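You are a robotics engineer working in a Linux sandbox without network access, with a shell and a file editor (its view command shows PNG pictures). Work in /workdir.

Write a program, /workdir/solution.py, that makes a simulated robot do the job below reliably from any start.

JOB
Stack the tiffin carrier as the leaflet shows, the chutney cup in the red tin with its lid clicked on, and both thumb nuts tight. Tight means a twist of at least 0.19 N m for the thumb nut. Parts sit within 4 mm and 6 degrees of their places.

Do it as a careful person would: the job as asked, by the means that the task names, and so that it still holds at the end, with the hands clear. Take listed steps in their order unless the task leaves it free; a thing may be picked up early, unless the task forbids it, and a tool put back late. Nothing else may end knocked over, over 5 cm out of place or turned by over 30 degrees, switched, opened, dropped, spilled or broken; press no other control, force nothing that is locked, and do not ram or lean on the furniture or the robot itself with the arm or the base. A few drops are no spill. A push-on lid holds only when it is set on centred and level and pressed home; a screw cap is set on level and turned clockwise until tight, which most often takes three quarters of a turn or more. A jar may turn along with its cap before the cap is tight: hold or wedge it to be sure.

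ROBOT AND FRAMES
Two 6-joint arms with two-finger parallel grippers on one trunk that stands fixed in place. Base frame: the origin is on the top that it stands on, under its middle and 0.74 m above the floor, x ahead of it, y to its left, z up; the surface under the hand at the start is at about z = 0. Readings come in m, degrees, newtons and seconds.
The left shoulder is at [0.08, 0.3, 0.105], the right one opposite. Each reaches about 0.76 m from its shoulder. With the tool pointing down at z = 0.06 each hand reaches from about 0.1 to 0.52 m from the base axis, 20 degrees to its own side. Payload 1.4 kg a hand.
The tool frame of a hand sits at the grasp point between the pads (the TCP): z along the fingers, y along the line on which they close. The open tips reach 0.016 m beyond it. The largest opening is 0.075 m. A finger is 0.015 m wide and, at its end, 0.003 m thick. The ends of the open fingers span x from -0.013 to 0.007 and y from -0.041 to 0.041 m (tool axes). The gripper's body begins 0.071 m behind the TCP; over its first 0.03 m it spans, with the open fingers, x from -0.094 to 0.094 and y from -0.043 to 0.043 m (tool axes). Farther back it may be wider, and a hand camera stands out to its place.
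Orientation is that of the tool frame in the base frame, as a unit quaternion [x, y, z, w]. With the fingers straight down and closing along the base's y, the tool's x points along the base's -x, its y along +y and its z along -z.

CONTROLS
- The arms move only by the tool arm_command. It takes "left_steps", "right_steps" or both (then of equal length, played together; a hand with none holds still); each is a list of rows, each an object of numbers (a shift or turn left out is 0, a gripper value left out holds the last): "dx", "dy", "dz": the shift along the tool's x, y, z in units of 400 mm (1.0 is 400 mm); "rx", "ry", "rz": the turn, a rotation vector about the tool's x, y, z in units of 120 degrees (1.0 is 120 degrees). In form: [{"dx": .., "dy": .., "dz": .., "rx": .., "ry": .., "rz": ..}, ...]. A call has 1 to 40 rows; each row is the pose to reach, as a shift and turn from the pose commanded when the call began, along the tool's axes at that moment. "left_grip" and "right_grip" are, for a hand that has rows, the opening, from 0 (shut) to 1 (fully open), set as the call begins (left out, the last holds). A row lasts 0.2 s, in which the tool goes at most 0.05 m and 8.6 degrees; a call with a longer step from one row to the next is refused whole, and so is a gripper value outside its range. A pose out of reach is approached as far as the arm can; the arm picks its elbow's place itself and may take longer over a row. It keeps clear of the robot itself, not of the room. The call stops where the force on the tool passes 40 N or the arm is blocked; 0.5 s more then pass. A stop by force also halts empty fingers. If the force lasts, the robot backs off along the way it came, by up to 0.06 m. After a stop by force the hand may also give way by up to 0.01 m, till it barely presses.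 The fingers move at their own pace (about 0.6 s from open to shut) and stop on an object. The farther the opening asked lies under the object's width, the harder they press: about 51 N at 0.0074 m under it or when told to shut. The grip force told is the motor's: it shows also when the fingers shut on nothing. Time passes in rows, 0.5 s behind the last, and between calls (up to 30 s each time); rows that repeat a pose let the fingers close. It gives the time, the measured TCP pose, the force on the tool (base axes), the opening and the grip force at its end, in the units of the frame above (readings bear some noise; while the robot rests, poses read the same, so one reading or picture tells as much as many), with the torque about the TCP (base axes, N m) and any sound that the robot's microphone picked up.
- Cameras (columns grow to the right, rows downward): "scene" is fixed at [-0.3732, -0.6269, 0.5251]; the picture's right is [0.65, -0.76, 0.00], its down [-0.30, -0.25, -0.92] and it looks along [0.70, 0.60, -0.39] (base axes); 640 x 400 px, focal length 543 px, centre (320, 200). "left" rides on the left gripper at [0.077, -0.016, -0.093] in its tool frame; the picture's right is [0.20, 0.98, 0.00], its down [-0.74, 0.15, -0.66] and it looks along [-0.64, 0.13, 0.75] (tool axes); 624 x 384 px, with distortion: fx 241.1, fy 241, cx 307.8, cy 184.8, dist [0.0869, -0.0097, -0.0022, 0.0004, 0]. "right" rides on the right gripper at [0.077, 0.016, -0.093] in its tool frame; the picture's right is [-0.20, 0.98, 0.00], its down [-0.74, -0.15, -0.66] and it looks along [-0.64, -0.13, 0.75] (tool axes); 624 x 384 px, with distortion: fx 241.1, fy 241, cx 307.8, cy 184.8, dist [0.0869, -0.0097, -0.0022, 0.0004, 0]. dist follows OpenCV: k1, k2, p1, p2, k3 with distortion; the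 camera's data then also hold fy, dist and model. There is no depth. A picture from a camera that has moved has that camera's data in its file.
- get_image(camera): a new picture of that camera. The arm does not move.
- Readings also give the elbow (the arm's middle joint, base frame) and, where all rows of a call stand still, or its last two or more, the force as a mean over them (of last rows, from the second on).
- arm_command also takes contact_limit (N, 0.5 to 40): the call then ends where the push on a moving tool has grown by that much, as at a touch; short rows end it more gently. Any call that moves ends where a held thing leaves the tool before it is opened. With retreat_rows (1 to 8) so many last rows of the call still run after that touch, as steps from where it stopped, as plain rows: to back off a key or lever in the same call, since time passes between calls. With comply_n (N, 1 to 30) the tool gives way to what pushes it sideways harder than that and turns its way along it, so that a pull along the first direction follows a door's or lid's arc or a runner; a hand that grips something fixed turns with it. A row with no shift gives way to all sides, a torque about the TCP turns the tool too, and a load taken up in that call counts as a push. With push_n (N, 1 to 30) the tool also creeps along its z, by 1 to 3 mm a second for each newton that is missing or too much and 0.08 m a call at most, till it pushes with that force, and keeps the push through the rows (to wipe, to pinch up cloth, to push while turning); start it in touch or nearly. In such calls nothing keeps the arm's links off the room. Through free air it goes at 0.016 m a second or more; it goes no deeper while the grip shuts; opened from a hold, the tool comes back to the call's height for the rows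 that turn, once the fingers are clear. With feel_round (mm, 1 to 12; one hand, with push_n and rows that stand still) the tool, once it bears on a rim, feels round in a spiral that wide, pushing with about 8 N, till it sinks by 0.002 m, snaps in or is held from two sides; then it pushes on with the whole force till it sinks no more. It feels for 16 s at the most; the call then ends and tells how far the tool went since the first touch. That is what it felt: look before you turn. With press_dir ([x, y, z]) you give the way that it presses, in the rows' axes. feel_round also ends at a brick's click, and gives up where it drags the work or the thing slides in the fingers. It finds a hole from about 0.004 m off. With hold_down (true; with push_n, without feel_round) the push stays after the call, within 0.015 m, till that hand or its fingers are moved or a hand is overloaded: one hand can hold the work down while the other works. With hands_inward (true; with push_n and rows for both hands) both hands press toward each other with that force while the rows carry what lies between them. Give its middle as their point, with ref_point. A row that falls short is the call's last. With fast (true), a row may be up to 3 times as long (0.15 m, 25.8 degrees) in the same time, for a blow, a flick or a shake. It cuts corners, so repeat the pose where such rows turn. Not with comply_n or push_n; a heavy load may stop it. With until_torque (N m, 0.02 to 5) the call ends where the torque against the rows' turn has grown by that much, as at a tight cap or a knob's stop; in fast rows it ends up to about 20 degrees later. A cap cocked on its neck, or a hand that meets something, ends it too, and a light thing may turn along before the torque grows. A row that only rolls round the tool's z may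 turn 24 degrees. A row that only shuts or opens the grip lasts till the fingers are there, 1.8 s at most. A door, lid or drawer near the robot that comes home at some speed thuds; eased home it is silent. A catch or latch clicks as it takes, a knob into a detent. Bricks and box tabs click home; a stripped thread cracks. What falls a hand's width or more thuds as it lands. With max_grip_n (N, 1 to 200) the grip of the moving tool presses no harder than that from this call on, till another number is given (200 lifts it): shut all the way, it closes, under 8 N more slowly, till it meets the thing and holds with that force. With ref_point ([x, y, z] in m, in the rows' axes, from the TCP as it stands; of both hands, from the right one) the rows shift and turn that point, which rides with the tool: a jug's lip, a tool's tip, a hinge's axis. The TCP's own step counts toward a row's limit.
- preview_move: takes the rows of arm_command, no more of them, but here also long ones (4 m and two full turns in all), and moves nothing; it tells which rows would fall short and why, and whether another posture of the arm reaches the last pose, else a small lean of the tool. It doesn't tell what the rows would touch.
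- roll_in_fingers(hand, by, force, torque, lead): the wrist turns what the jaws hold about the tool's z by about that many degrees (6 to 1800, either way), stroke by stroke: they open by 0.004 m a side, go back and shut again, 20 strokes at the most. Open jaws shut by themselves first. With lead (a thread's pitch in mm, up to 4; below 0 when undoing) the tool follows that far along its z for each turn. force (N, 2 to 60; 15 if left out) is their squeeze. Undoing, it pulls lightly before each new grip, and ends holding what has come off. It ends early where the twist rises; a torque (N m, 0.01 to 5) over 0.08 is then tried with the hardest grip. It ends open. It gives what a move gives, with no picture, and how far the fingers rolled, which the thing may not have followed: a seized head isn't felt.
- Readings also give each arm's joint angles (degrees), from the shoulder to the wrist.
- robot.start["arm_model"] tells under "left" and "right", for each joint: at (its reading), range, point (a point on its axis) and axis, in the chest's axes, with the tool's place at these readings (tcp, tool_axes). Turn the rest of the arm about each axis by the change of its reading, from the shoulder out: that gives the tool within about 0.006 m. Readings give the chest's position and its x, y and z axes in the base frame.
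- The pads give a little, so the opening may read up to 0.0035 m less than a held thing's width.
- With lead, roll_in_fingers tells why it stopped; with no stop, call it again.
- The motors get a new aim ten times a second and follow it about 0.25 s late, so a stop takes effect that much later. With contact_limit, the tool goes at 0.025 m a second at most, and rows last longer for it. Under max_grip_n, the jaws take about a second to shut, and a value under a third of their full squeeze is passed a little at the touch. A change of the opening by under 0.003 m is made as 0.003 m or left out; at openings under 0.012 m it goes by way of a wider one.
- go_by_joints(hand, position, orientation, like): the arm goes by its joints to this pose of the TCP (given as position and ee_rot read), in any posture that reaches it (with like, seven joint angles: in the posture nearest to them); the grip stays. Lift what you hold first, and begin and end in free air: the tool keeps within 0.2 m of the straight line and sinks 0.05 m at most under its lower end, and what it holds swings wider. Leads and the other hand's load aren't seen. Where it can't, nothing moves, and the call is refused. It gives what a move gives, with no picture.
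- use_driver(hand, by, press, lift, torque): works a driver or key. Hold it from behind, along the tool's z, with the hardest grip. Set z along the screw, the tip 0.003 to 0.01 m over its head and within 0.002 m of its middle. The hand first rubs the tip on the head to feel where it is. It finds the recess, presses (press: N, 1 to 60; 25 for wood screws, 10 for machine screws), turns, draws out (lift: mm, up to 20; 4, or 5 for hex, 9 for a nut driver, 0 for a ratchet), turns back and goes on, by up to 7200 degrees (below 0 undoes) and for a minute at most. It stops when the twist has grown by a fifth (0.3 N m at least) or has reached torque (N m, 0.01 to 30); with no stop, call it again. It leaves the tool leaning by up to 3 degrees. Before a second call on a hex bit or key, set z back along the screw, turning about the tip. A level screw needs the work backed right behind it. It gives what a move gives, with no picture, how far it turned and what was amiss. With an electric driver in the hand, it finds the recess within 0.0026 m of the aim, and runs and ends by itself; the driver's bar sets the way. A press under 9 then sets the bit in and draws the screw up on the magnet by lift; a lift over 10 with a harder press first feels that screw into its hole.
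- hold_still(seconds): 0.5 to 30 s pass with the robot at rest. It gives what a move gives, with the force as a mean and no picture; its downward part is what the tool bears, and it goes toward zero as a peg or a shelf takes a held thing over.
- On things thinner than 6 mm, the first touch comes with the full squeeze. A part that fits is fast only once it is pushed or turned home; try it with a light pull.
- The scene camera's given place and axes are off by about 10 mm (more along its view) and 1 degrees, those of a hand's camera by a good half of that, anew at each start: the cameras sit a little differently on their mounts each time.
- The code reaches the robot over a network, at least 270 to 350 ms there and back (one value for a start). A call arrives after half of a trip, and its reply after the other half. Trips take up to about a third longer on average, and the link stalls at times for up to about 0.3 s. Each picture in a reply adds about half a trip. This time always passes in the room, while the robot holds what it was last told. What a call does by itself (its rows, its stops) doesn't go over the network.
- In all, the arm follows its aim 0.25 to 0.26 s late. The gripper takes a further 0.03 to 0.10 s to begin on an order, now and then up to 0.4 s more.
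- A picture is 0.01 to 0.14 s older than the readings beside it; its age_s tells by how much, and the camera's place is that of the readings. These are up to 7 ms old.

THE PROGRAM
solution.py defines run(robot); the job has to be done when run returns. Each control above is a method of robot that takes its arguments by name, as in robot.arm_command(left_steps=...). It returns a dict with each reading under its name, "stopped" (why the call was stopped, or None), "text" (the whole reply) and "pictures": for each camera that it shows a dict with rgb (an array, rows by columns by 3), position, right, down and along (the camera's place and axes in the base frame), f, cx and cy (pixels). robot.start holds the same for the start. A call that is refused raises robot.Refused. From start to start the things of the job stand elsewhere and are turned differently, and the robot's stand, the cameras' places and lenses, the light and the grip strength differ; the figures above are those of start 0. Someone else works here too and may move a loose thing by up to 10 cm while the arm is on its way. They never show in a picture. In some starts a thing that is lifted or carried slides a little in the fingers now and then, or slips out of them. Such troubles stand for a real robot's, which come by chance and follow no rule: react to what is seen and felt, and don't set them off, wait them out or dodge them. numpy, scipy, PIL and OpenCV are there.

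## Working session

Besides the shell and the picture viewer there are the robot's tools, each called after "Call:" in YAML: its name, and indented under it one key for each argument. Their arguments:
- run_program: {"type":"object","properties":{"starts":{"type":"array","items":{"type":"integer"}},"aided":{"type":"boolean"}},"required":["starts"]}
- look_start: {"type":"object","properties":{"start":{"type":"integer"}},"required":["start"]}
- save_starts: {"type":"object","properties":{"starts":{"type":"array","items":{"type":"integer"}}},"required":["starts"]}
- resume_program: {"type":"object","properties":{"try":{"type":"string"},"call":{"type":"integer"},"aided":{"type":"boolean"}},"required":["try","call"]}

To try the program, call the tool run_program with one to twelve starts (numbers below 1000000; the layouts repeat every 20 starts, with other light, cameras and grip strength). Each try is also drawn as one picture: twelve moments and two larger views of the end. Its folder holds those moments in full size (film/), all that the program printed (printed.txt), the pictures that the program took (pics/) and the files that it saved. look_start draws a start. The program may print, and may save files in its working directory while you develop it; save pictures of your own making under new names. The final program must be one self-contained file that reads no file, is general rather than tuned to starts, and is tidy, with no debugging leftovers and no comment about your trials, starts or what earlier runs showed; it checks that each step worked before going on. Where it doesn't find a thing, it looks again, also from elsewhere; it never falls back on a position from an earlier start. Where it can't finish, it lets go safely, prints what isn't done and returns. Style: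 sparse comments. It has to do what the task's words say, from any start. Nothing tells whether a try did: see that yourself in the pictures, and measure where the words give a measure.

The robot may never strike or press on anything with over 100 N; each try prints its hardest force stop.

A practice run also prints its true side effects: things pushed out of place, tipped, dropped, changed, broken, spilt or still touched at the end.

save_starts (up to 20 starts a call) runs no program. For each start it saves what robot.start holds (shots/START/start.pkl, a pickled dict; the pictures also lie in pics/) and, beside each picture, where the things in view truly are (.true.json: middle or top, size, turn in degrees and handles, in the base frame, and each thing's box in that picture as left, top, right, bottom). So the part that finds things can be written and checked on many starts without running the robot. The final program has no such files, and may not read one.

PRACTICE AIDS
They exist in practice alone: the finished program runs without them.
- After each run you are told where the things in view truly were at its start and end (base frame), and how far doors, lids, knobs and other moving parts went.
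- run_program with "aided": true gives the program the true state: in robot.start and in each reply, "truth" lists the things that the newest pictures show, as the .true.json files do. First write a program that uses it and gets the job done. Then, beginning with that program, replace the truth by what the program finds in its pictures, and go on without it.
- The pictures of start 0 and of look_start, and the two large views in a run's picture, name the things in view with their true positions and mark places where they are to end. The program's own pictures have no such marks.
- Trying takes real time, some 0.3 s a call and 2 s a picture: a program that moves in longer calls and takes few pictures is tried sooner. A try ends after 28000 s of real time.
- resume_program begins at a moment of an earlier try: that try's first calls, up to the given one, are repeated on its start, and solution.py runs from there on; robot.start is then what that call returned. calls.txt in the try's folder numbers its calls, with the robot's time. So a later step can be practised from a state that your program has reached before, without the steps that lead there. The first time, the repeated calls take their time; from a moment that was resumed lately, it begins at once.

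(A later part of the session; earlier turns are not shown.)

Call:
run_program:
  starts: [25,22,29,36]
  aided: true

```text
start 25: the program ran to its end; ended at 1753 s after 555 calls; force stops 0; side effects: none; picture: runs/022_start25/film.png
truly, at the start (base frame, m): tiffin frame middle [0.286, -0.025, 0.106], turned -11.0 degrees; green tiffin tin middle [0.395, -0.395, 0.028], turned -84.0 degrees; blue tiffin tin middle [0.226, 0.269, 0.029], turned 157.0 degrees; yellow tiffin tin middle [0.246, -0.221, 0.028], turned -91.0 degrees; red tiffin tin middle [0.392, 0.27, 0.028], turned -84.0 degrees; chutney cup middle [0.445, 0.116, 0.016], turned -10.0 degrees; tiffin lid middle [0.39, -0.217, 0.017], turned -92.0 degrees; tiffin handle middle [0.251, -0.399, 0.025], turned -80.0 degrees; chutney cup lid middle [0.343, 0.142, 0.009], turned -73.0 degrees; thumb nut middle [0.27, 0.135, 0.011], turned -90.0 degrees; thumb nut middle [0.213, 0.135, 0.011], turned -90.0 degrees; large tiffin tray middle [0.32, -0.307, 0.006], turned -88.0 degrees; small tiffin tray middle [0.32, 0.225, 0.006], turned -90.0 degrees; tiffin leaflet middle [0.586, 0.263, 0.133], turned -89.0 degrees
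truly, at the end (base frame, m): tiffin frame middle [0.286, -0.028, 0.106], turned -15.0 degrees; green tiffin tin middle [0.395, -0.395, 0.028], turned -84.0 degrees; blue tiffin tin middle [0.226, 0.269, 0.029], turned 157.0 degrees; yellow tiffin tin middle [0.246, -0.221, 0.028], turned -91.0 degrees; red tiffin tin middle [0.355, 0.214, 0.028], turned -83.0 degrees; chutney cup middle [0.413, 0.077, 0.021], turned 77.0 degrees; tiffin lid middle [0.39, -0.217, 0.017], turned -92.0 degrees; tiffin handle middle [0.251, -0.399, 0.025], turned -80.0 degrees; chutney cup lid middle [0.334, 0.105, 0.014], turned -165.0 degrees; thumb nut middle [0.22, 0.098, 0.017], turned 12.0 degrees; thumb nut middle [0.265, 0.096, 0.015], turned -139.0 degrees; small tiffin tray middle [0.32, 0.225, 0.006], turned -90.0 degrees; tiffin leaflet middle [0.586, 0.263, 0.133], turned -89.0 degrees; large tiffin tray middle [0.32, -0.307, 0.006], turned -88.0 degrees; roti cloth middle [0.156, 0.681, 0.013], its own corners [[0.08, 0.686, 0.001], [0.156, 0.728, 0.001], [0.282, 0.732, 0.001], [0.169, 0.63, 0.001]], 30% lying open
dev time cap

start 22: the program ran to its end; ended at 1512 s after 613 calls; force stops 0; side effects: none; picture: runs/022_start22/film.png
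truly, at the start (base frame, m): tiffin frame middle [0.407, 0.02, 0.106], turned -110.0 degrees; green tiffin tin middle [0.442, -0.37, 0.028], turned -86.0 degrees; blue tiffin tin middle [0.298, 0.32, 0.028], turned -95.0 degrees; yellow tiffin tin middle [0.298, -0.192, 0.028], turned -93.0 degrees; red tiffin tin middle [0.442, 0.32, 0.028], turned -84.0 degrees; chutney cup middle [0.478, 0.192, 0.016], turned -63.0 degrees; tiffin lid middle [0.442, -0.192, 0.017], turned -94.0 degrees; tiffin handle middle [0.298, -0.37, 0.025], turned -82.0 degrees; chutney cup lid middle [0.385, 0.185, 0.009], turned -90.0 degrees; thumb nut middle [0.284, 0.207, 0.011], turned -80.0 degrees; thumb nut middle [0.24, 0.162, 0.011], turned -81.0 degrees; small tiffin tray middle [0.37, 0.275, 0.006], turned -90.0 degrees; large tiffin tray middle [0.37, -0.28, 0.006], turned -90.0 degrees; tiffin leaflet middle [0.64, 0.29, 0.133], turned -90.0 degrees
truly, at the end (base frame, m): tiffin frame middle [0.399, 0.019, 0.106], turned -118.0 degrees; green tiffin tin middle [0.399, 0.019, 0.029], turned -119.0 degrees; blue tiffin tin middle [0.4, 0.019, 0.071], turned -119.0 degrees; yellow tiffin tin middle [0.398, 0.02, 0.113], turned -119.0 degrees; red tiffin tin middle [0.398, 0.019, 0.155], turned -119.0 degrees; tiffin lid middle [0.399, 0.02, 0.186], turned -119.0 degrees; tiffin handle middle [0.399, 0.02, 0.218], turned 61.0 degrees; thumb nut middle [0.368, -0.039, 0.209], turned 168.0 degrees; thumb nut middle [0.431, 0.077, 0.209], turned -173.0 degrees; small tiffin tray middle [0.37, 0.275, 0.006], turned -90.0 degrees; large tiffin tray middle [0.37, -0.28, 0.006], turned -90.0 degrees; roti cloth middle [0.206, 0.731, 0.013], its own corners [[0.13, 0.736,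 0.001], [0.206, 0.778, 0.001], [0.332, 0.782, 0.001], [0.219, 0.68, 0.001]], 30% lying open
The carrier is stacked and both nuts are tight.

start 29: the program ran to its end; ended at 1501 s after 631 calls; force stops 0; side effects: none; picture: runs/022_start29/film.png
truly, at the start (base frame, m): tiffin frame middle [0.288, 0.025, 0.106], turned -5.0 degrees; green tiffin tin middle [0.4, -0.352, 0.028], turned -78.0 degrees; blue tiffin tin middle [0.248, 0.32, 0.028], turned -95.0 degrees; yellow tiffin tin middle [0.233, -0.196, 0.028], turned -85.0 degrees; red tiffin tin middle [0.392, 0.32, 0.028], turned -84.0 degrees; chutney cup middle [0.415, 0.185, 0.016], turned -90.0 degrees; tiffin lid middle [0.376, -0.176, 0.017], turned -86.0 degrees; tiffin handle middle [0.257, -0.372, 0.025], turned -74.0 degrees; chutney cup lid middle [0.332, 0.171, 0.009], turned 127.0 degrees; thumb nut middle [0.27, 0.185, 0.011], turned -90.0 degrees; thumb nut middle [0.223, 0.165, 0.011], turned 121.0 degrees; small tiffin tray middle [0.32, 0.275, 0.006], turned -90.0 degrees; large tiffin tray middle [0.316, -0.273, 0.006], turned -82.0 degrees; tiffin leaflet middle [0.598, 0.361, 0.133], turned -90.0 degrees
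truly, at the end (base frame, m): tiffin frame middle [0.247, 0.01, 0.106], turned -24.0 degrees; green tiffin tin middle [0.246, 0.011, 0.029], turned -25.0 degrees; blue tiffin tin middle [0.248, 0.01, 0.071], turned 155.0 degrees; yellow tiffin tin middle [0.248, 0.011, 0.113], turned 156.0 degrees; red tiffin tin middle [0.247, 0.01, 0.155], turned 156.0 degrees; tiffin lid middle [0.248, 0.011, 0.186], turned -24.0 degrees; tiffin handle middle [0.247, 0.009, 0.218], turned -24.0 degrees; thumb nut middle [0.187, 0.037, 0.209], turned -79.0 degrees; thumb nut middle [0.307, -0.017, 0.209], turned 172.0 degrees; small tiffin tray middle [0.32, 0.275, 0.006], turned -90.0 degrees; large tiffin tray middle [0.316, -0.273, 0.006], turned -82.0 degrees; roti cloth middle [0.156, 0.731, 0.013], its own corners [[0.08, 0.736, 0.001], [0.156, 0.778, 0.001], [0.282, 0.782, 0.001], [0.169, 0.68, 0.001]], 30% lying open; tiffin leaflet middle [0.598, 0.361, 0.133], turned -90.0 degrees
The carrier is stacked and both nuts are tight.

start 36: the program ran to its end; ended at 1820 s after 843 calls; force stops 0; side effects: none; picture: runs/022_start36/film.png
truly, at the start (base frame, m): tiffin frame middle [0.405, -0.179, 0.106], turned -147.0 degrees; green tiffin tin middle [0.442, -0.57, 0.028], turned -86.0 degrees; blue tiffin tin middle [0.275, 0.161, 0.029], turned -49.0 degrees; yellow tiffin tin middle [0.298, -0.392, 0.028], turned -93.0 degrees; red tiffin tin middle [0.442, 0.12, 0.028], turned -84.0 degrees; chutney cup middle [0.488, -0.038, 0.016], turned -74.0 degrees; tiffin lid middle [0.442, -0.392, 0.017], turned -94.0 degrees; tiffin handle middle [0.298, -0.57, 0.025], turned -82.0 degrees; chutney cup lid middle [0.385, -0.015, 0.009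], turned -90.0 degrees; thumb nut middle [0.32, -0.015, 0.011], turned -90.0 degrees; thumb nut middle [0.248, -0.032, 0.011], turned 57.0 degrees; large tiffin tray middle [0.37, -0.48, 0.006], turned -90.0 degrees; small tiffin tray middle [0.37, 0.075, 0.006], turned -90.0 degrees; tiffin leaflet middle [0.649, 0.131, 0.133], turned -90.0 degrees; roti cloth middle [0.206, 0.531, 0.013], its own corners [[0.13, 0.536, 0.001], [0.206, 0.578, 0.001], [0.332, 0.582, 0.001], [0.219, 0.48, 0.001]], 30% lying open
truly, at the end (base frame, m): tiffin frame middle [0.392, -0.183, 0.106], turned -180.0 degrees; green tiffin tin middle [0.392, -0.183, 0.029], turned -1.0 degrees; blue tiffin tin middle [0.391, -0.183, 0.071], turned 179.0 degrees; yellow tiffin tin middle [0.392, -0.182, 0.113], turned 0.0 degrees; red tiffin tin middle [0.391, -0.182, 0.155], turned -180.0 degrees; tiffin lid middle [0.392, -0.181, 0.186], turned -180.0 degrees; tiffin handle middle [0.391, -0.184, 0.218], turned 0.0 degrees; thumb nut middle [0.326, -0.183, 0.209], turned -144.0 degrees; thumb nut middle [0.458, -0.183, 0.209], turned -84.0 degrees; large tiffin tray middle [0.37, -0.48, 0.006], turned -90.0 degrees
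The carrier is stacked and both nuts are tight.
```

```bash
cd /workdir; for s in 22 29 36; do echo "=== $s"; grep -E "SNAP|setback|refound|jump|TEXT|short|note (sweeps|friction|relocate)" runs/022_start$s/trace.txt | cut -c1-150; done
```

```text
=== 22
  33  101.7 SNAP green tin 33
  46  160.2 jump right frame [ 0.2 -1.3  0.8  0.6 -0.2  2.5] 0.67 0.75
  86  238.7 SNAP blue tin 86
 135  358.9 SNAP yellow tin 135
 148  404.7 jump left yellow tin [-2.7  0.1 -0.1  1.9  0.5  0. ] 0.6 0.66
 179  469.7 SNAP red tin 179
 207  547.6 jump right frame [ 1.3 -2.3  0.6  0.2 -0.1  1.4] 0.66 0.71
 228  584.8 SNAP chutney cup 228
 278  687.7 SNAP cup lid 278
 320  789.8 TEXT heard: snap
 325  794.5 SNAP tiffin lid 325
 363  878.8 SNAP handle 363
 403  966.0 SNAP first thumb nut 403
 442 1062.2 SNAP second thumb nut 442
 488 1163.6 SNAP tightening the nuts 488
 494 1177.5 note sweeps [(0.066, -355, -455, 45), (-0.066, -260, -360, 60)]
 573 1435.0 note friction [[0.1, 0.11, 0.08], [0.13, 0.03, 0.07]]
=== 29
  39  140.2 refound second thumb nut [222.6 164.4   5.9  -0.    0. ] [223, 165, 4, 19, 121, 0]
  39  140.2 SNAP green tin 39
  42  151.5 refound green tin [ 344.  -326.     4.   -77.5    0. ] [346, -328, 4, 52, -78, 0]
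  42  151.5 setback the green tin has been moved
  46  160.1 setback the green tin has been moved
  51  174.3 setback the green tin has been moved
  68  223.6 jump left green tin [-2.9 -0.8 -8.   0.1 -0.7  0.3] 0.68 0.7
  85  255.9 jump left frame [ 4.5  6.3 -0.2 -0.4  0.3 -0.6] 0.62 0.74
  90  265.9 SNAP blue tin 90
 100  296.6 setback the hand can't get to the blue tin
 144  401.5 SNAP yellow tin 144
 191  509.0 SNAP red tin 191
 203  550.4 jump left red tin [-2.2  0.9 -0.   0.9  2.3 -0.1] 0.67 0.7
 232  597.3 SNAP chutney cup 232
 271  668.3 SNAP cup lid 271
 319  768.5 TEXT heard: snap
 324  773.3 SNAP tiffin lid 324
 336  812.8 jump right tiffin lid [-0.3  1.1 -0.4  4.2  0.9 -0.2] 0.55 0.68
 346  827.8 jump right frame [-1.7  2.5 -0.  -0.2 -0.   0.8] 0.75 0.77
 356  841.0 SNAP handle 356
 372  891.0 jump right handle [-0.3 -1.3 -1.5  4.9  0.2 -0.2] 0.61 0.67
 396  925.2 SNAP first thumb nut 396
 413  976.9 jump left first thumb nut [-0.1  0.1  0.2 -3.5  0.2 -0. ] 0.74 0.84
 431 1007.0 SNAP second thumb nut 431
 433 1013.9 jump left frame [-1.  -1.9  0.2  0.6  0.3 -2.8] 0.54 0.62
 475 1102.9 SNAP tightening the nuts 475
 479 1114.4 note sweeps [(-0.066, 0, -70, 50), (0.066, -255, -325, 45)]
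 583 1410.4 note friction [[0.09, 0.04, 0.08], [0.08, 0.07, 0.07]]
=== 36
  33   97.9 SNAP green tin 33
  48  157.0 jump right green tin [ 3.   0.3 -2.2  0.6 -4.3  1.7] 0.62 0.74
  83  220.4 SNAP blue tin 83
 121  308.2 jump right frame [ 0.8  1.5  0.6 -0.2  0.3  2.4] 0.55 0.63
 127  318.2 SNAP yellow tin 127
 167  399.4 SNAP red tin 167
 185  452.6 jump right red tin [-1.5 -0.2 -0.7 -0.   2.8 -3.6] 0.59 0.72
 214  499.0 SNAP chutney cup 214
 267  602.9 SNAP cup lid 267
 278  637.9 short stopped in row 10 (right hand): the held thing left the tool; the commanded pose is now th
 279  639.1 setback it slipped out of the fingers
 287  660.6 refound cup lid [370.3 -33.2   4.9  -0.    0.6] [369, -32, 4, 14, -92, 0]
 314  720.5 jump left cup lid [ 0.3  2.1 -0.7 -1.1 -2.2  0. ] 0.67 0.73
 340  771.6 TEXT heard: snap
 345  776.5 SNAP tiffin lid 345
 365  821.7 jump left frame [-0.5 -1.3  0.2  0.2  0.3  1.9] 0.69 0.74
 371  830.5 jump left tiffin lid [ 1.2  1.2 -1.4 -1.9 -1.9 -5.4] 0.49 0.6
 373  836.5 jump right tiffin lid [-0.5 -1.1  1.   1.9  1.8  5.9] 0.66 0.68
 389  860.1 SNAP handle 389
 414  911.2 jump left handle [-0.3  0.7 -0.8  2.8 -0.4  0. ] 0.74 0.81
 423  927.0 jump left handle [-0.1  1.   1.2  5.1  0.   0.5] 0.66 0.7
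 425  932.5 jump right handle [ 1.  -1.1 -0.7 -5.7 -0.5 -0.5] 0.57 0.63
 439  951.3 SNAP first thumb nut 439
 448  979.6 short stopped in row 5 (right hand): the held thing left the tool; the commanded pose is now the
 449  980.6 setback it slipped out of the fingers
 458 1005.7 refound first thumb nut [311.8 -20.1   4.5   0.    2. ] [311, -22, 4, 19, -82, 0]
 463 1025.3 jump right first thumb nut [-4.3  0.1  0.8 -1.4 -0.4  0. ] 0.69 0.77
 508 1121.6 SNAP second thumb nut 508
 541 1200.8 SNAP tightening the nuts 541
 543 1200.8 note sweeps [(0.066, -25, -85, 60), (-0.066, -285, -345, 40)]
 567 1267.6 short stopped in row 6 (left hand): the held thing left the tool; the commanded pose is now the 
 569 1269.6 setback stopped in row 6 (left hand): the held thing left the tool; the commanded pose is now the measured one
 577 1291.6 note relocate [144, 149, 149, 3, -112, -92, -92, 147, -73, -82]
 577 1291.6 refound tiffin lid [ 411.4 -179.   173.1   20.     0.3] [410, -180, 173, 198, -160, 0]
 579 1291.6 note sweeps [(0.066, -39, -71, 60), (-0.066, -284, -316, 40)]
 778 1711.8 note friction [[0.05, 0.07, 0.04], [0.09, 0.04, 0.09]]
```

View /workdir/runs/022_start36/film.png

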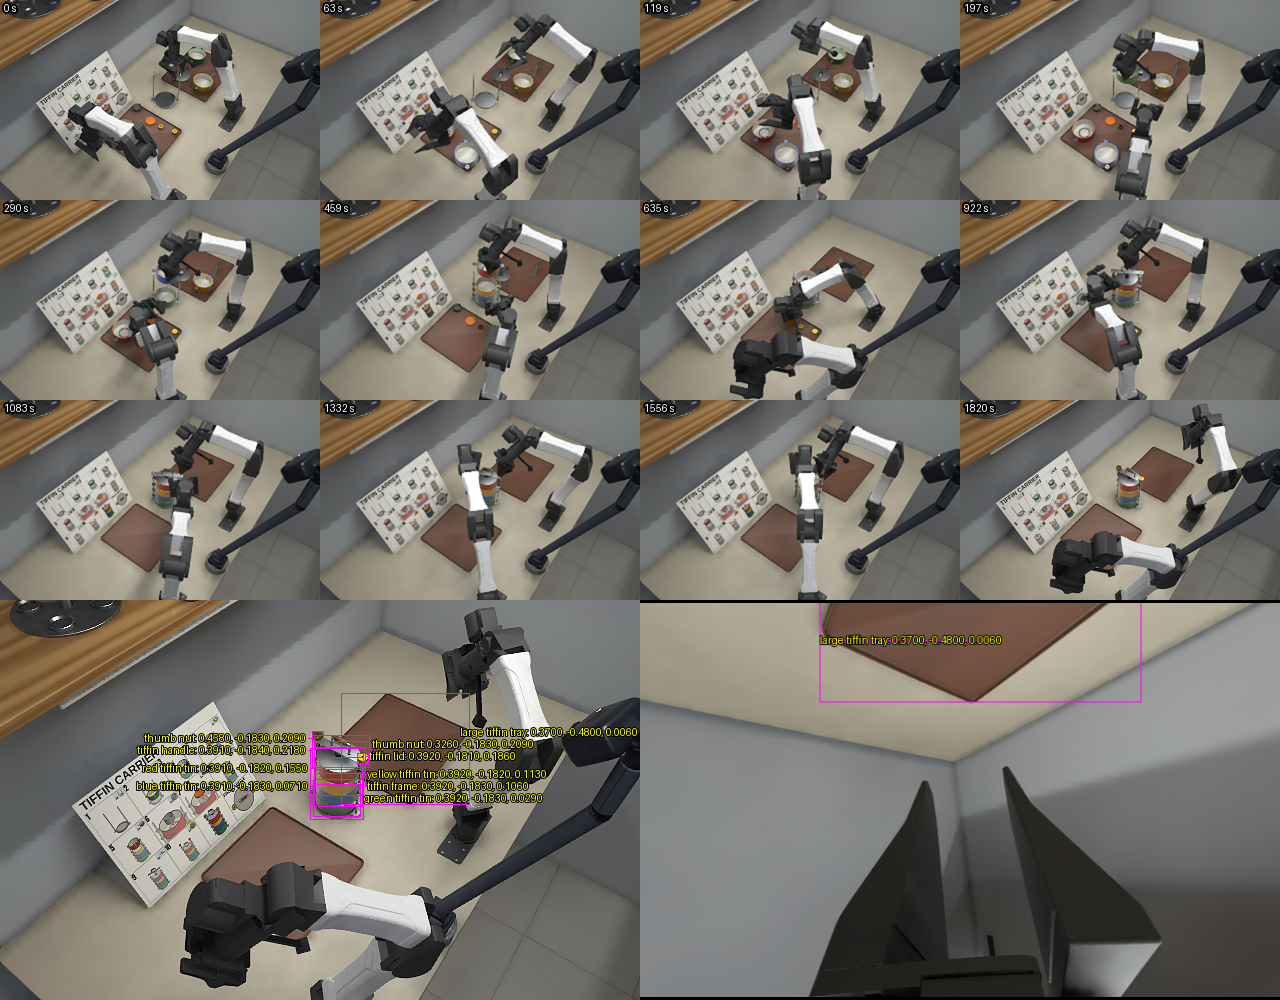

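```bash
cd /workdir; for s in 22 29; do echo "=== $s"; grep -E "wound|twisted|note truth|note sweeps|note first" runs/022_start$s/trace.txt | sed 's/  */ /g' | cut -c1-250; done
```

```text
=== 22
 437 1052.5 note first stroke 80.0
 483 1153.9 note first stroke 80.0
 494 1177.5 note sweeps [(0.066, -355, -455, 45), (-0.066, -260, -360, 60)]
 506 1208.3 wound l h 207.3 [432, 77, 208, 222, 68, 0] F[-4.8 -1.2 0.1] Tz 0.11 o 26.2 g 18 r h 207.9 [376, -43, 208, 222, 35, 0] F[-0.3 -4.5 0.3] Tz 0.10 o 25.4 g 15 | frame [403.9 20.8 0.3 66.4 0.7] [404, 17, 0, 213, -115, 0]
 509 1218.8 wound l h 207.1 [432, 78, 207, 222, -27, 0] F[-7.2 0.6 0.2] Tz 0.11 o 25.7 g 16 r h 207.6 [377, -42, 207, 222, -65, 0] F[-1.7 -4.8 0.4] Tz 0.10 o 25.7 g 17 | frame [405.8 19.8 0.3 64.6 0.7] [405, 18, 0, 213, -114, 0]
 512 1229.4 wound l h 206.9 [429, 79, 207, 222, -128, 0] F[-8.3 0.1 0.1] Tz 0.11 o 25.4 g 11 r h 207.4 [379, -43, 207, 222, -165, 0] F[-0.5 -4.8 0.7] Tz 0.03 o 26.2 g 18 | frame [404.4 20.3 0.3 65.5 0.7] [404, 18, 0, 213, -112, 0]
 515 1240.0 wound l h 206.7 [428, 79, 207, 221, 132, 0] F[-8.1 -0.6 -0.6] Tz 0.07 o 25.9 g 15 r h 207.1 [379, -44, 207, 221, 99, 0] F[-0.1 -5.5 0.4] Tz 0.10 o 25.9 g 16 | frame [406.4 20.7 0.3 66.9 0.7] [404, 17, 0, 213, -112, 0]
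 518 1250.5 wound l h 206.5 [429, 79, 206, 221, 31, 0] F[-6.1 -0.5 1. ] Tz 0.11 o 26.2 g 18 r h 206.9 [380, -44, 206, 221, 0, 0] F[-0.6 -4.6 0.5] Tz 0.07 o 25.4 g 10 | frame [403.9 20.8 0.3 67. 0.7] [404, 17, 0, 213, -112, 0]
 521 1261.3 wound l h 206.2 [430, 79, 206, 221, -65, 0] F[-6.4 0.1 0.3] Tz 0.12 o 25.7 g 15 r h 206.6 [379, -43, 206, 221, -100, 0] F[-2.3 -3.8 0.1] Tz 0.13 o 25.7 g 17 | frame [405.9 21.1 0.3 66.9 0.7] [404, 18, 0, 213, -113, 0]
 524 1271.8 wound l h 206.0 [429, 77, 206, 220, -166, 0] F[-6.3 -0.7 0.5] Tz 0.10 o 25.4 g 11 r h 206.3 [379, -45, 206, 220, 160, 0] F[-0.3 -4.3 1.3] Tz 0.07 o 26.2 g 17 | frame [404. 21.2 0.3 67. 0.7] [404, 16, 0, 213, -112, 0]
 527 1282.4 wound l h 205.8 [430, 76, 206, 220, 94, 0] F[-4.1 -1. -0.1] Tz 0.13 o 25.9 g 16 r h 206.1 [376, -44, 206, 220, 72, 0] F[-0.4 -3.6 -0.1] Tz 0.14 o 25.4 g 8 | frame [405.5 19.1 0.3 67.4 0.7] [403, 16, 0, 213, -114, 0]
 530 1292.9 wound l h 205.5 [429, 79, 205, 220, -4, 0] F[-7.6 0.6 -0.1] Tz 0.08 o 26.2 g 17 r h 205.8 [378, -43, 205, 220, -29, 0] F[-0.9 -4.1 0.5] Tz 0.13 o 25.7 g 17 | frame [403. 18.7 0.3 65.9 0.7] [403, 18, 0, 213, -113, 0]
 533 1303.5 wound l h 205.3 [429, 77, 205, 220, -103, 0] F[-6.9 0.7 -0.5] Tz 0.12 o 25.9 g 16 r h 205.5 [378, -44, 205, 220, -129, 0] F[-2.3 -4.6 0.5] Tz 0.06 o 26.2 g 17 | frame [405.3 20.1 0.3 66.8 0.7] [403, 17, 0, 213, -113, 0]
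 536 1314.1 wound l h 205.0 [431, 79, 205, 219, 158, 0] F[-5.3 -0.7 0.3] Tz 0.10 o 25.4 g 10 r h 205.3 [377, -41, 205, 219, 132, 0] F[-2.3 -3.6 0.2] Tz 0.09 o 26.2 g 16 | frame [403.8 20.6 0.3 65.8 0.7] [404, 19, 0, 213, -115, 0]
 539 1324.6 wound l h 204.7 [432, 79, 205, 219, 57, 0] F[-7.1 0.3 0.2] Tz 0.16 o 25.9 g 17 r h 205.0 [376, -40, 205, 219, 37, 0] F[-3. -4.3 0. ] Tz 0.09 o 25.4 g 9 | frame [405.3 21.7 0.3 65.1 0.7] [404, 20, 0, 213, -115, 0]
 542 1334.9 wound l h 204.3 [429, 81, 204, 219, -42, 0] F[-6.8 0.7 0. ] Tz 0.08 o 26.2 g 18 r h 204.7 [376, -40, 204, 219, -66, 0] F[-2.8 -4.1 0.6] Tz 0.13 o 25.4 g 16 | frame [403. 21.8 0.3 65. 0.7] [402, 21, 0, 213, -114, 0]
 545 1345.2 wound l h 203.9 [429, 81, 204, 219, -137, 0] F[-2. 0.1 -0.3] Tz 0.05 o 25.7 g 15 r h 204.4 [375, -40, 204, 219, -167, 0] F[-2.4 -5.6 0.5] Tz 0.11 o 26.2 g 15 | frame [404. 23.8 0.4 65.4 0.7] [402, 20, 0, 213, -114, 0]
 548 1355.6 wound l h 203.6 [427, 81, 204, 218, 123, 0] F[-7.3 0.5 0.8] Tz 0.11 o 25.4 g 11 r h 204.1 [377, -42, 204, 218, 97, 0] F[ 0.2 -4.6 0.4] Tz 0.11 o 25.9 g 17 | frame [401.1 23.1 0.4 65.6 0.7] [402, 19, 0, 213, -112, 0]
 551 1366.1 wound l h 203.4 [428, 80, 203, 218, 20, 0] F[-6.7 1. -0.7] Tz 0.10 o 25.9 g 18 r h 203.8 [375, -41, 203, 218, 1, 0] F[-1. -5. -0.4] Tz 0.10 o 25.4 g 9 | frame [403.5 23. 0.4 66.7 0.7] [401, 20, 0, 213, -114, 0]
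 554 1376.4 wound l h 203.1 [427, 81, 203, 218, -77, 0] F[-6.2 -0.3 -0.3] Tz 0.07 o 26.2 g 17 r h 203.5 [377, -41, 203, 218, -98, 0] F[-1.3 -3.8 0.9] Tz 0.09 o 25.9 g 17 | frame [401.5 21.3 0.4 66.4 0.7] [402, 20, 0, 213, -112, 0]
 557 1387.0 wound l h 202.8 [426, 79, 203, 217, -174, 0] F[-6.5 -0.1 -0.9] Tz 0.08 o 25.7 g 15 r h 203.2 [377, -43, 203, 217, 165, 0] F[-2.2 -5.3 -0.1] Tz 0.08 o 26.2 g 18 | frame [403. 21.8 0.4 66.9 0.7] [402, 18, 0, 213, -112, 0]
 560 1397.6 wound l h 202.6 [428, 80, 203, 217, 85, 0] F[-6.7 -0.2 -0.1] Tz 0.09 o 25.4 g 10 r h 202.9 [376, -42, 203, 217, 68, 0] F[-1.3 -3.5 0.8] Tz 0.10 o 25.7 g 15 | frame [401.7 21.1 0.4 66.4 0.7] [402, 19, 0, 213, -113, 0]
 563 1408.3 wound l h 202.4 [428, 80, 202, 217, -15, 0] F[-6.6 0.6 0.5] Tz 0.07 o 25.9 g 17 r h 202.7 [375, -41, 202, 217, -35, 0] F[-3.9 -4.4 0.1] Tz 0.07 o 25.4 g 11 | frame [403.3 20.9 0.4 66.2 0.7] [401, 19, 0, 213, -114, 0]
 566 1418.8 wound l h 202.0 [429, 80, 202, 217, -114, 0] F[-7. -0.4 -0.9] Tz 0.10 o 26.2 g 17 r h 202.4 [374, -40, 202, 217, -135, 0] F[-2.7 -4.5 0. ] Tz 0.21 o 25.9 g 17 | frame [401.6 21.1 0.4 66.3 0.7] [402, 20, 0, 213, -115, 0]
 579 1447.5 note twisted l by 31 at -385 tw 0.17 sur 0.00 h 201.9 F[ 2.8 -4.2 3.4] Tz 0.25 o 25.4 g 60 | helper F[-1.1 -2.7 0.2] Tz 0.00 o 25.7 g 5
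 580 1450.0 note twisted l by 16 at -399 tw 0.22 sur 0.00 h 201.9 F[-4.3 0.7 0.2] Tz 0.31 o 24.8 g 59 | helper F[-1.8 -3.1 0.3] Tz 0.00 o 25.7 g 6
 581 1452.0 note twisted l by 8 at -406 tw 0.24 sur 0.02 h 201.9 F[-4.5 0.5 0.2] Tz 0.32 o 24.8 g 60 | helper F[-0.5 -2.5 0.8] Tz -0.02 o 25.7 g 5
 582 1454.1 note twisted l by 8 at -413 tw 0.31 sur 0.11 h 201.9 F[-4.2 -0.4 -0.6] Tz 0.39 o 24.8 g 60 | helper F[-1.8 -3. 0.2] Tz 0.01 o 25.7 g 5
 583 1454.1 note truth [430, 80, 202, 216, -164, 0] [375, -40, 202, 217, -135, 0] [402, 20, 0, 213, -115, 0]
 589 1466.8 note twisted r by 18 at -278 tw 0.15 sur 0.00 h 202.3 F[4.9 0. 2.1] Tz 0.20 o 25.7 g 60 | helper F[-2.1 0.7 0.8] Tz 0.00 o 25.4 g 10
 590 1469.3 note twisted r by 17 at -295 tw 0.21 sur 0.00 h 202.3 F[ 4.2 -0.3 2.7] Tz 0.26 o 25.7 g 60 | helper F[-1.5 0.4 0.2] Tz -0.07 o 25.4 g 10
 591 1471.6 note twisted r by 10 at -304 tw 0.27 sur 0.05 h 202.2 F[4. 0.1 2. ] Tz 0.33 o 25.7 g 60 | helper F[-2.5 -0.7 0.2] Tz -0.05 o 25.4 g 10
 592 1473.7 note twisted r by 8 at -311 tw 0.29 sur 0.12 h 202.2 F[ 3. -0.5 3. ] Tz 0.35 o 25.7 g 60 | helper F[-2.3 0. 0.5] Tz -0.08 o 25.4 g 11
 593 1473.7 note truth [430, 77, 202, 217, -166, 0] [370, -40, 202, 217, 175, 0] [400, 18, 0, 213, -117, 0]
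 596 1479.4 note twisted l by 8 at -422 tw 0.34 sur 0.12 h 201.9 F[-4.2 -1.7 -0.5] Tz 0.42 o 24.8 g 56 | helper F[1.5 1. 2.3] Tz -0.01 o 26.5 g 10
 597 1479.4 note truth [430, 77, 202, 216, -172, 0] [370, -40, 202, 217, 175, 0] [400, 19, 0, 213, -117, 0]
 600 1485.2 note twisted r by 8 at -318 tw 0.37 sur 0.15 h 202.2 F[ 2. -1.1 2.6] Tz 0.43 o 25.9 g 56 | helper F[-3.4 0.3 0. ] Tz -0.02 o 25.4 g 9
 601 1485.2 note truth [431, 77, 202, 216, -173, 0] [368, -39, 202, 217, 169, 0] [399, 19, 0, 213, -118, 0]
 609 1494.6 wound l h 201.9 [431, 77, 202, 216, -173, 0] F[ 0.7 -2.1 -1.4] Tz 0.10 o 38.3 g 0 r h 202.2 [368, -39, 202, 217, 168, 0] F[1.9 1.4 1.4] Tz -0.05 o 37.8 g 0 | frame [400.6 21.9 0.4 61. 0.7] [399, 19, 0, 213, -118, 0]
=== 29
 426 997.9 note first stroke 75.0
 470 1093.2 note first stroke 85.0
 479 1114.4 note sweeps [(-0.066, 0, -70, 50), (0.066, -255, -325, 45)]
 492 1156.8 wound l h 207.8 [227, 35, 208, 222, -163, 0] F[-2.4 -1.4 -4.3] Tz 0.08 o 26.2 g 16 r h 207.7 [358, 21, 208, 222, 71, 0] F[-3.2 -4.7 -0.4] Tz 0.16 o 25.3 g 11 | frame [293.5 30.3 0.6 -7.3 1.1] [293, 28, 0, 213, -6, 0]
 495 1165.4 wound l h 207.6 [224, 36, 207, 222, 129, 0] F[-2.6 -1. 0.4] Tz 0.11 o 26.2 g 15 r h 207.4 [355, 17, 207, 222, 0, 0] F[-2.9 -5.3 0.2] Tz 0.08 o 25.3 g 15 | frame [291.7 28.6 0.7 -6. 1.1] [290, 27, 0, 213, -8, 0]
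 498 1173.8 wound l h 207.4 [223, 36, 207, 222, 61, 0] F[-3.2 0.2 -4.5] Tz 0.04 o 26.0 g 15 r h 207.3 [354, 15, 207, 222, -70, 0] F[-2.2 -5.3 0.3] Tz 0.13 o 25.3 g 14 | frame [289.3 26.1 0.8 -8.6 1.1] [288, 26, 0, 213, -9, 0]
 501 1182.1 wound l h 207.1 [222, 37, 207, 222, -8, 0] F[-3.6 -1.2 -4.4] Tz 0.09 o 25.9 g 15 r h 207.0 [352, 14, 207, 222, -143, 0] F[-2.9 -6.3 -1.2] Tz 0.12 o 25.3 g 14 | frame [287.5 26.6 0.9 -8.8 1.1] [286, 25, 0, 213, -10, 0]
 504 1190.7 wound l h 206.9 [219, 36, 207, 222, -73, 0] F[-3. -0.1 -0.2] Tz 0.10 o 25.3 g 13 r h 206.8 [349, 13, 207, 222, 146, 0] F[-2.1 -5.3 0.6] Tz 0.10 o 25.3 g 15 | frame [285.8 24.6 1. -10.4 1.1] [284, 24, 0, 213, -10, 0]
 507 1199.1 wound l h 206.6 [218, 35, 207, 222, -144, 0] F[-3.4 0. -0.9] Tz 0.09 o 25.3 g 11 r h 206.6 [348, 13, 207, 222, 75, 0] F[-3.6 -4.9 -0.2] Tz 0.12 o 25.3 g 14 | frame [283.3 25.1 1.1 -9.9 1.1] [283, 23, 0, 214, -10, 0]
 510 1207.7 wound l h 206.4 [218, 34, 207, 222, 145, 0] F[-3.8 -0.4 -0.2] Tz 0.09 o 25.3 g 11 r h 206.4 [348, 12, 206, 221, 1, 1] F[-2.6 -5.5 -0.2] Tz 0.13 o 25.3 g 14 | frame [282. 22.7 1.1 -9.9 1.1] [282, 22, 0, 214, -10, 0]
 513 1216.2 wound l h 206.1 [215, 34, 207, 222, 73, 1] F[-3.7 0. 0.1] Tz 0.06 o 25.3 g 11 r h 206.3 [345, 10, 206, 221, -71, 1] F[-3.3 -4.9 -0.1] Tz 0.12 o 25.3 g 15 | frame [280. 22.3 1.2 -9.6 1.1] [280, 21, 0, 214, -10, 1]
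 516 1224.8 wound l h 206.0 [213, 34, 207, 221, 1, 0] F[-3.9 0.3 -0.1] Tz 0.11 o 25.3 g 12 r h 206.1 [343, 8, 206, 221, -142, 0] F[-3.2 -5. -1. ] Tz 0.11 o 25.3 g 14 | frame [278.4 20.1 1.2 -11. 1.1] [278, 21, 0, 214, -12, 0]
 519 1233.3 wound l h 205.8 [212, 33, 206, 221, -71, 0] F[-3.7 -1.1 -4. ] Tz 0.08 o 25.3 g 12 r h 205.9 [342, 8, 206, 221, 147, 0] F[-3. -5.5 -0.2] Tz 0.10 o 25.5 g 15 | frame [276.4 21.5 1.3 -11.5 1.1] [277, 20, 0, 214, -11, 0]
 522 1241.9 wound l h 205.6 [212, 30, 206, 221, -142, 0] F[-3. -0.8 -0.7] Tz 0.12 o 25.3 g 12 r h 205.7 [342, 8, 206, 220, 73, 0] F[-1.4 -5. 0.4] Tz 0.11 o 25.3 g 14 | frame [275.5 18.8 1.3 -10.2 1.1] [276, 19, 0, 213, -10, 0]
 525 1250.7 wound l h 205.3 [211, 30, 206, 221, 145, 0] F[-3. 0.2 -0.8] Tz 0.10 o 25.3 g 11 r h 205.5 [341, 8, 205, 220, 1, 0] F[-2. -5.1 -0.7] Tz 0.10 o 25.3 g 15 | frame [275.3 19.5 1.4 -8.9 1.1] [275, 19, 0, 214, -10, 0]
 528 1259.2 wound l h 205.2 [208, 33, 206, 220, 73, 0] F[-3.4 -1.2 -0.2] Tz 0.09 o 25.3 g 11 r h 205.4 [338, 6, 205, 220, -71, 0] F[-2.9 -4.5 0.1] Tz 0.13 o 25.3 g 14 | frame [273.9 18.2 1.4 -10.9 1.1] [273, 19, 0, 214, -12, 0]
 531 1267.8 wound l h 204.9 [207, 34, 206, 221, 2, 1] F[-3.4 -1.8 -3.5] Tz 0.07 o 25.3 g 11 r h 205.1 [336, 6, 205, 220, -143, 1] F[-2.9 -5.9 0.3] Tz 0.07 o 25.3 g 15 | frame [271.5 20.3 1.5 -11.8 1.1] [271, 19, 0, 215, -12, 1]
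 534 1276.4 wound l h 204.9 [206, 31, 205, 220, -71, 0] F[-3.4 -2.1 -0.6] Tz 0.07 o 25.3 g 11 r h 204.9 [335, 4, 205, 220, 145, 0] F[-2.4 -4.7 -0.5] Tz 0.15 o 25.3 g 14 | frame [269. 17.8 1.5 -12.1 1.1] [270, 17, 0, 214, -12, 0]
 537 1285.1 wound l h 204.6 [204, 31, 205, 220, -143, 0] F[-2. -1. -0.1] Tz 0.09 o 25.3 g 11 r h 204.7 [333, 3, 205, 219, 73, 0] F[-3.5 -6.3 -0.1] Tz 0.10 o 25.3 g 15 | frame [267.8 18.5 1.6 -12. 1.1] [268, 17, 0, 214, -12, 0]
 540 1293.6 wound l h 204.5 [203, 29, 205, 219, 145, 0] F[-3.9 -0.2 -3.2] Tz 0.09 o 25.3 g 11 r h 204.5 [332, 2, 205, 219, 0, 0] F[-2.1 -5. 0.9] Tz 0.11 o 25.3 g 16 | frame [266.8 15.9 1.6 -11.2 1.1] [268, 15, 0, 214, -12, 0]
 543 1302.2 wound l h 204.2 [202, 30, 205, 220, 74, 1] F[-3.3 -0.2 -3.7] Tz 0.07 o 25.3 g 15 r h 204.3 [330, 1, 204, 219, -72, 1] F[-2.5 -4.9 0. ] Tz 0.13 o 25.3 g 12 | frame [265.6 16.5 1.6 -12. 1.1] [266, 14, 0, 214, -13, 1]
 546 1310.8 wound l h 204.1 [200, 31, 204, 219, 1, 0] F[-3.3 0.4 -0.2] Tz 0.05 o 25.3 g 11 r h 204.1 [327, -2, 204, 219, -144, 0] F[-3. -4.5 -0.1] Tz 0.14 o 25.3 g 11 | frame [264.4 14. 1.7 -12.4 1.1] [263, 14, 0, 214, -15, 0]
 549 1319.4 wound l h 203.8 [199, 34, 205, 220, -70, 1] F[-2.2 0.4 -3.8] Tz 0.07 o 25.3 g 15 r h 204.0 [326, -2, 204, 219, 145, 1] F[-3.6 -6.2 -0.2] Tz 0.11 o 25.3 g 14 | frame [261.7 15.6 1.7 -13.9 1.1] [261, 15, 0, 214, -16, 1]
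 552 1327.8 wound l h 203.7 [197, 31, 204, 219, -142, 0] F[-2.4 -1. -2.2] Tz 0.04 o 25.3 g 16 r h 203.8 [324, -3, 204, 218, 74, 0] F[-2.8 -4.9 -0.7] Tz 0.11 o 25.3 g 14 | frame [259.8 13.3 1.8 -15.4 1.1] [260, 13, 0, 214, -15, 0]
 555 1336.5 wound l h 203.4 [196, 31, 204, 219, 146, 1] F[-3.6 -1. -3.4] Tz 0.04 o 25.3 g 11 r h 203.5 [323, -2, 204, 219, 1, 1] F[-3.3 -5.6 -0.3] Tz 0.10 o 25.3 g 14 | frame [258.3 14.5 1.8 -14.5 1.1] [259, 13, 0, 214, -14, 1]
 558 1345.0 wound l h 203.3 [194, 28, 204, 218, 75, 0] F[-2.4 -1. 1.3] Tz 0.08 o 25.3 g 14 r h 203.3 [323, -3, 203, 218, -71, 0] F[-1.8 -5.6 0.7] Tz 0.08 o 25.3 g 14 | frame [257.4 11.7 1.8 -13.6 1.1] [258, 12, 0, 213, -14, 0]
 561 1353.3 wound l h 203.0 [194, 28, 204, 219, 3, 1] F[-2.3 -1.4 0.1] Tz 0.10 o 25.3 g 14 r h 203.1 [322, -4, 203, 218, -143, 1] F[-2.5 -5.1 0.2] Tz 0.12 o 25.3 g 13 | frame [257.3 12.9 1.8 -13.3 1.1] [257, 11, 0, 214, -14, 1]
 564 1361.9 wound l h 202.7 [192, 27, 203, 218, -69, 0] F[-3.5 -1. 1. ] Tz 0.06 o 25.3 g 14 r h 202.9 [320, -6, 203, 218, 145, 0] F[-2. -5.9 0.1] Tz 0.11 o 25.3 g 14 | frame [256.4 10. 1.9 -12.8 1.1] [256, 10, 0, 214, -14, 0]
 567 1370.5 wound l h 202.5 [192, 27, 204, 219, -141, 1] F[-2. -1.5 0. ] Tz 0.04 o 25.3 g 14 r h 202.7 [319, -6, 203, 218, 73, 1] F[-3.4 -5.4 -0.1] Tz 0.09 o 25.3 g 15 | frame [255.2 10.2 1.9 -13.4 1.1] [255, 9, 0, 215, -14, 1]
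 570 1379.0 wound l h 202.4 [189, 26, 203, 217, 146, 0] F[-3. -0.9 0.5] Tz 0.06 o 25.3 g 15 r h 202.5 [316, -8, 203, 217, 1, 0] F[-1.4 -5.1 0.8] Tz 0.14 o 25.3 g 14 | frame [252.8 9.4 2. -14.4 1.1] [252, 8, 0, 214, -15, 0]
 573 1387.7 wound l h 202.1 [189, 28, 203, 218, 75, 1] F[-2.6 -0.3 0.6] Tz 0.07 o 25.3 g 15 r h 202.3 [315, -8, 202, 217, -71, 1] F[-3.3 -5.6 -0.7] Tz 0.13 o 25.3 g 14 | frame [251.4 9.5 2. -14.5 1.1] [251, 9, 0, 215, -16, 1]
 576 1396.0 wound l h 202.1 [188, 30, 202, 217, 73, 0] F[-2.5 -0.2 0. ] Tz 0.04 o 25.3 g 14 r h 202.1 [314, -10, 202, 217, -143, 0] F[-1.7 -6. -1.3] Tz 0.15 o 25.3 g 16 | frame [249.9 11.2 2. -16.4 1.1] [251, 10, 0, 213, -18, 0]
 589 1422.6 note twisted l by 36 at -36 tw 0.01 sur 0.00 h 201.9 F[-0.1 -3.8 1.9] Tz 0.07 o 24.6 g 55 | helper F[-0.4 -1.9 0.6] Tz 0.03 o 25.3 g 5
 590 1425.6 note twisted l by 34 at -71 tw 0.02 sur 0.00 h 201.8 F[-2.7 -1.1 -3.1] Tz 0.08 o 24.6 g 55 | helper F[-1.1 -2.1 0.4] Tz 0.02 o 25.3 g 6
 595 1435.6 note twisted l by 33 at -32 tw 0.14 sur 0.00 h 201.7 F[-1.5 -3.1 0.1] Tz 0.19 o 24.6 g 55 | helper F[-0.9 -2.1 -0.3] Tz 0.02 o 25.3 g 6
 596 1438.0 note twisted l by 19 at -51 tw 0.19 sur 0.00 h 201.6 F[-0.9 -1.2 2.2] Tz 0.25 o 24.6 g 55 | helper F[-0.7 -1.6 0.3] Tz -0.02 o 25.3 g 6
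 597 1440.3 note twisted l by 13 at -63 tw 0.28 sur 0.06 h 201.6 F[-1.2 -1. 0.6] Tz 0.34 o 24.6 g 55 | helper F[-1.4 -2. 0.3] Tz -0.03 o 25.3 g 6
 598 1442.3 note twisted l by 7 at -69 tw 0.25 sur 0.08 h 201.6 F[-4.1 1.4 -3.9] Tz 0.30 o 24.6 g 55 | helper F[-1.2 -1.8 -0.7] Tz 0.01 o 25.3 g 5
 599 1442.3 note truth [186, 32, 202, 217, -69, 0] [311, -10, 202, 217, -142, 0] [248, 11, 0, 213, -19, 0]
 605 1453.2 note twisted r by 27 at -281 tw 0.24 sur 0.02 h 202.0 F[ 3.6 -0.8 2.5] Tz 0.30 o 25.1 g 55 | helper F[-0.8 2.6 -3.1] Tz -0.07 o 25.3 g 10
 606 1455.2 note twisted r by 8 at -289 tw 0.31 sur 0.11 h 202.0 F[ 5.4 -0.6 3.5] Tz 0.36 o 25.1 g 55 | helper F[-0.4 0.7 -1.6] Tz -0.03 o 25.3 g 9
 607 1455.2 note truth [186, 32, 202, 216, -71, 0] [309, -15, 202, 217, -177, 0] [247, 8, 0, 213, -21, 0]
 613 1465.5 note twisted l by 8 at -7 tw 0.30 sur 0.08 h 201.5 F[-1.8 -3.7 2.1] Tz 0.35 o 24.6 g 55 | helper F[3.3 1.3 3.4] Tz 0.03 o 25.5 g 9
 614 1465.5 note truth [187, 37, 202, 216, -79, 0] [308, -16, 202, 217, 180, 0] [247, 10, 0, 213, -24, 0]
 617 1470.6 note twisted r by 8 at -297 tw 0.34 sur 0.12 h 202.0 F[4.8 0.1 3.3] Tz 0.39 o 24.8 g 51 | helper F[-0.8 -3.5 1.3] Tz -0.05 o 25.3 g 9
 618 1470.6 note truth [187, 37, 202, 216, -79, 0] [307, -17, 202, 217, 172, 0] [247, 10, 0, 213, -24, 0]
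 626 1480.0 wound l h 201.8 [187, 37, 202, 216, -79, 0] F[ 2.4 0.9 -2.8] Tz -0.07 o 38.4 g 0 r h 201.9 [307, -17, 202, 217, 172, 0] F[ 0.9 0.3 -1.6] Tz -0.03 o 37.8 g 0 | frame [246.2 10.1 2.1 -23.8 1.1] [247, 10, 0, 213, -24, 0]
```

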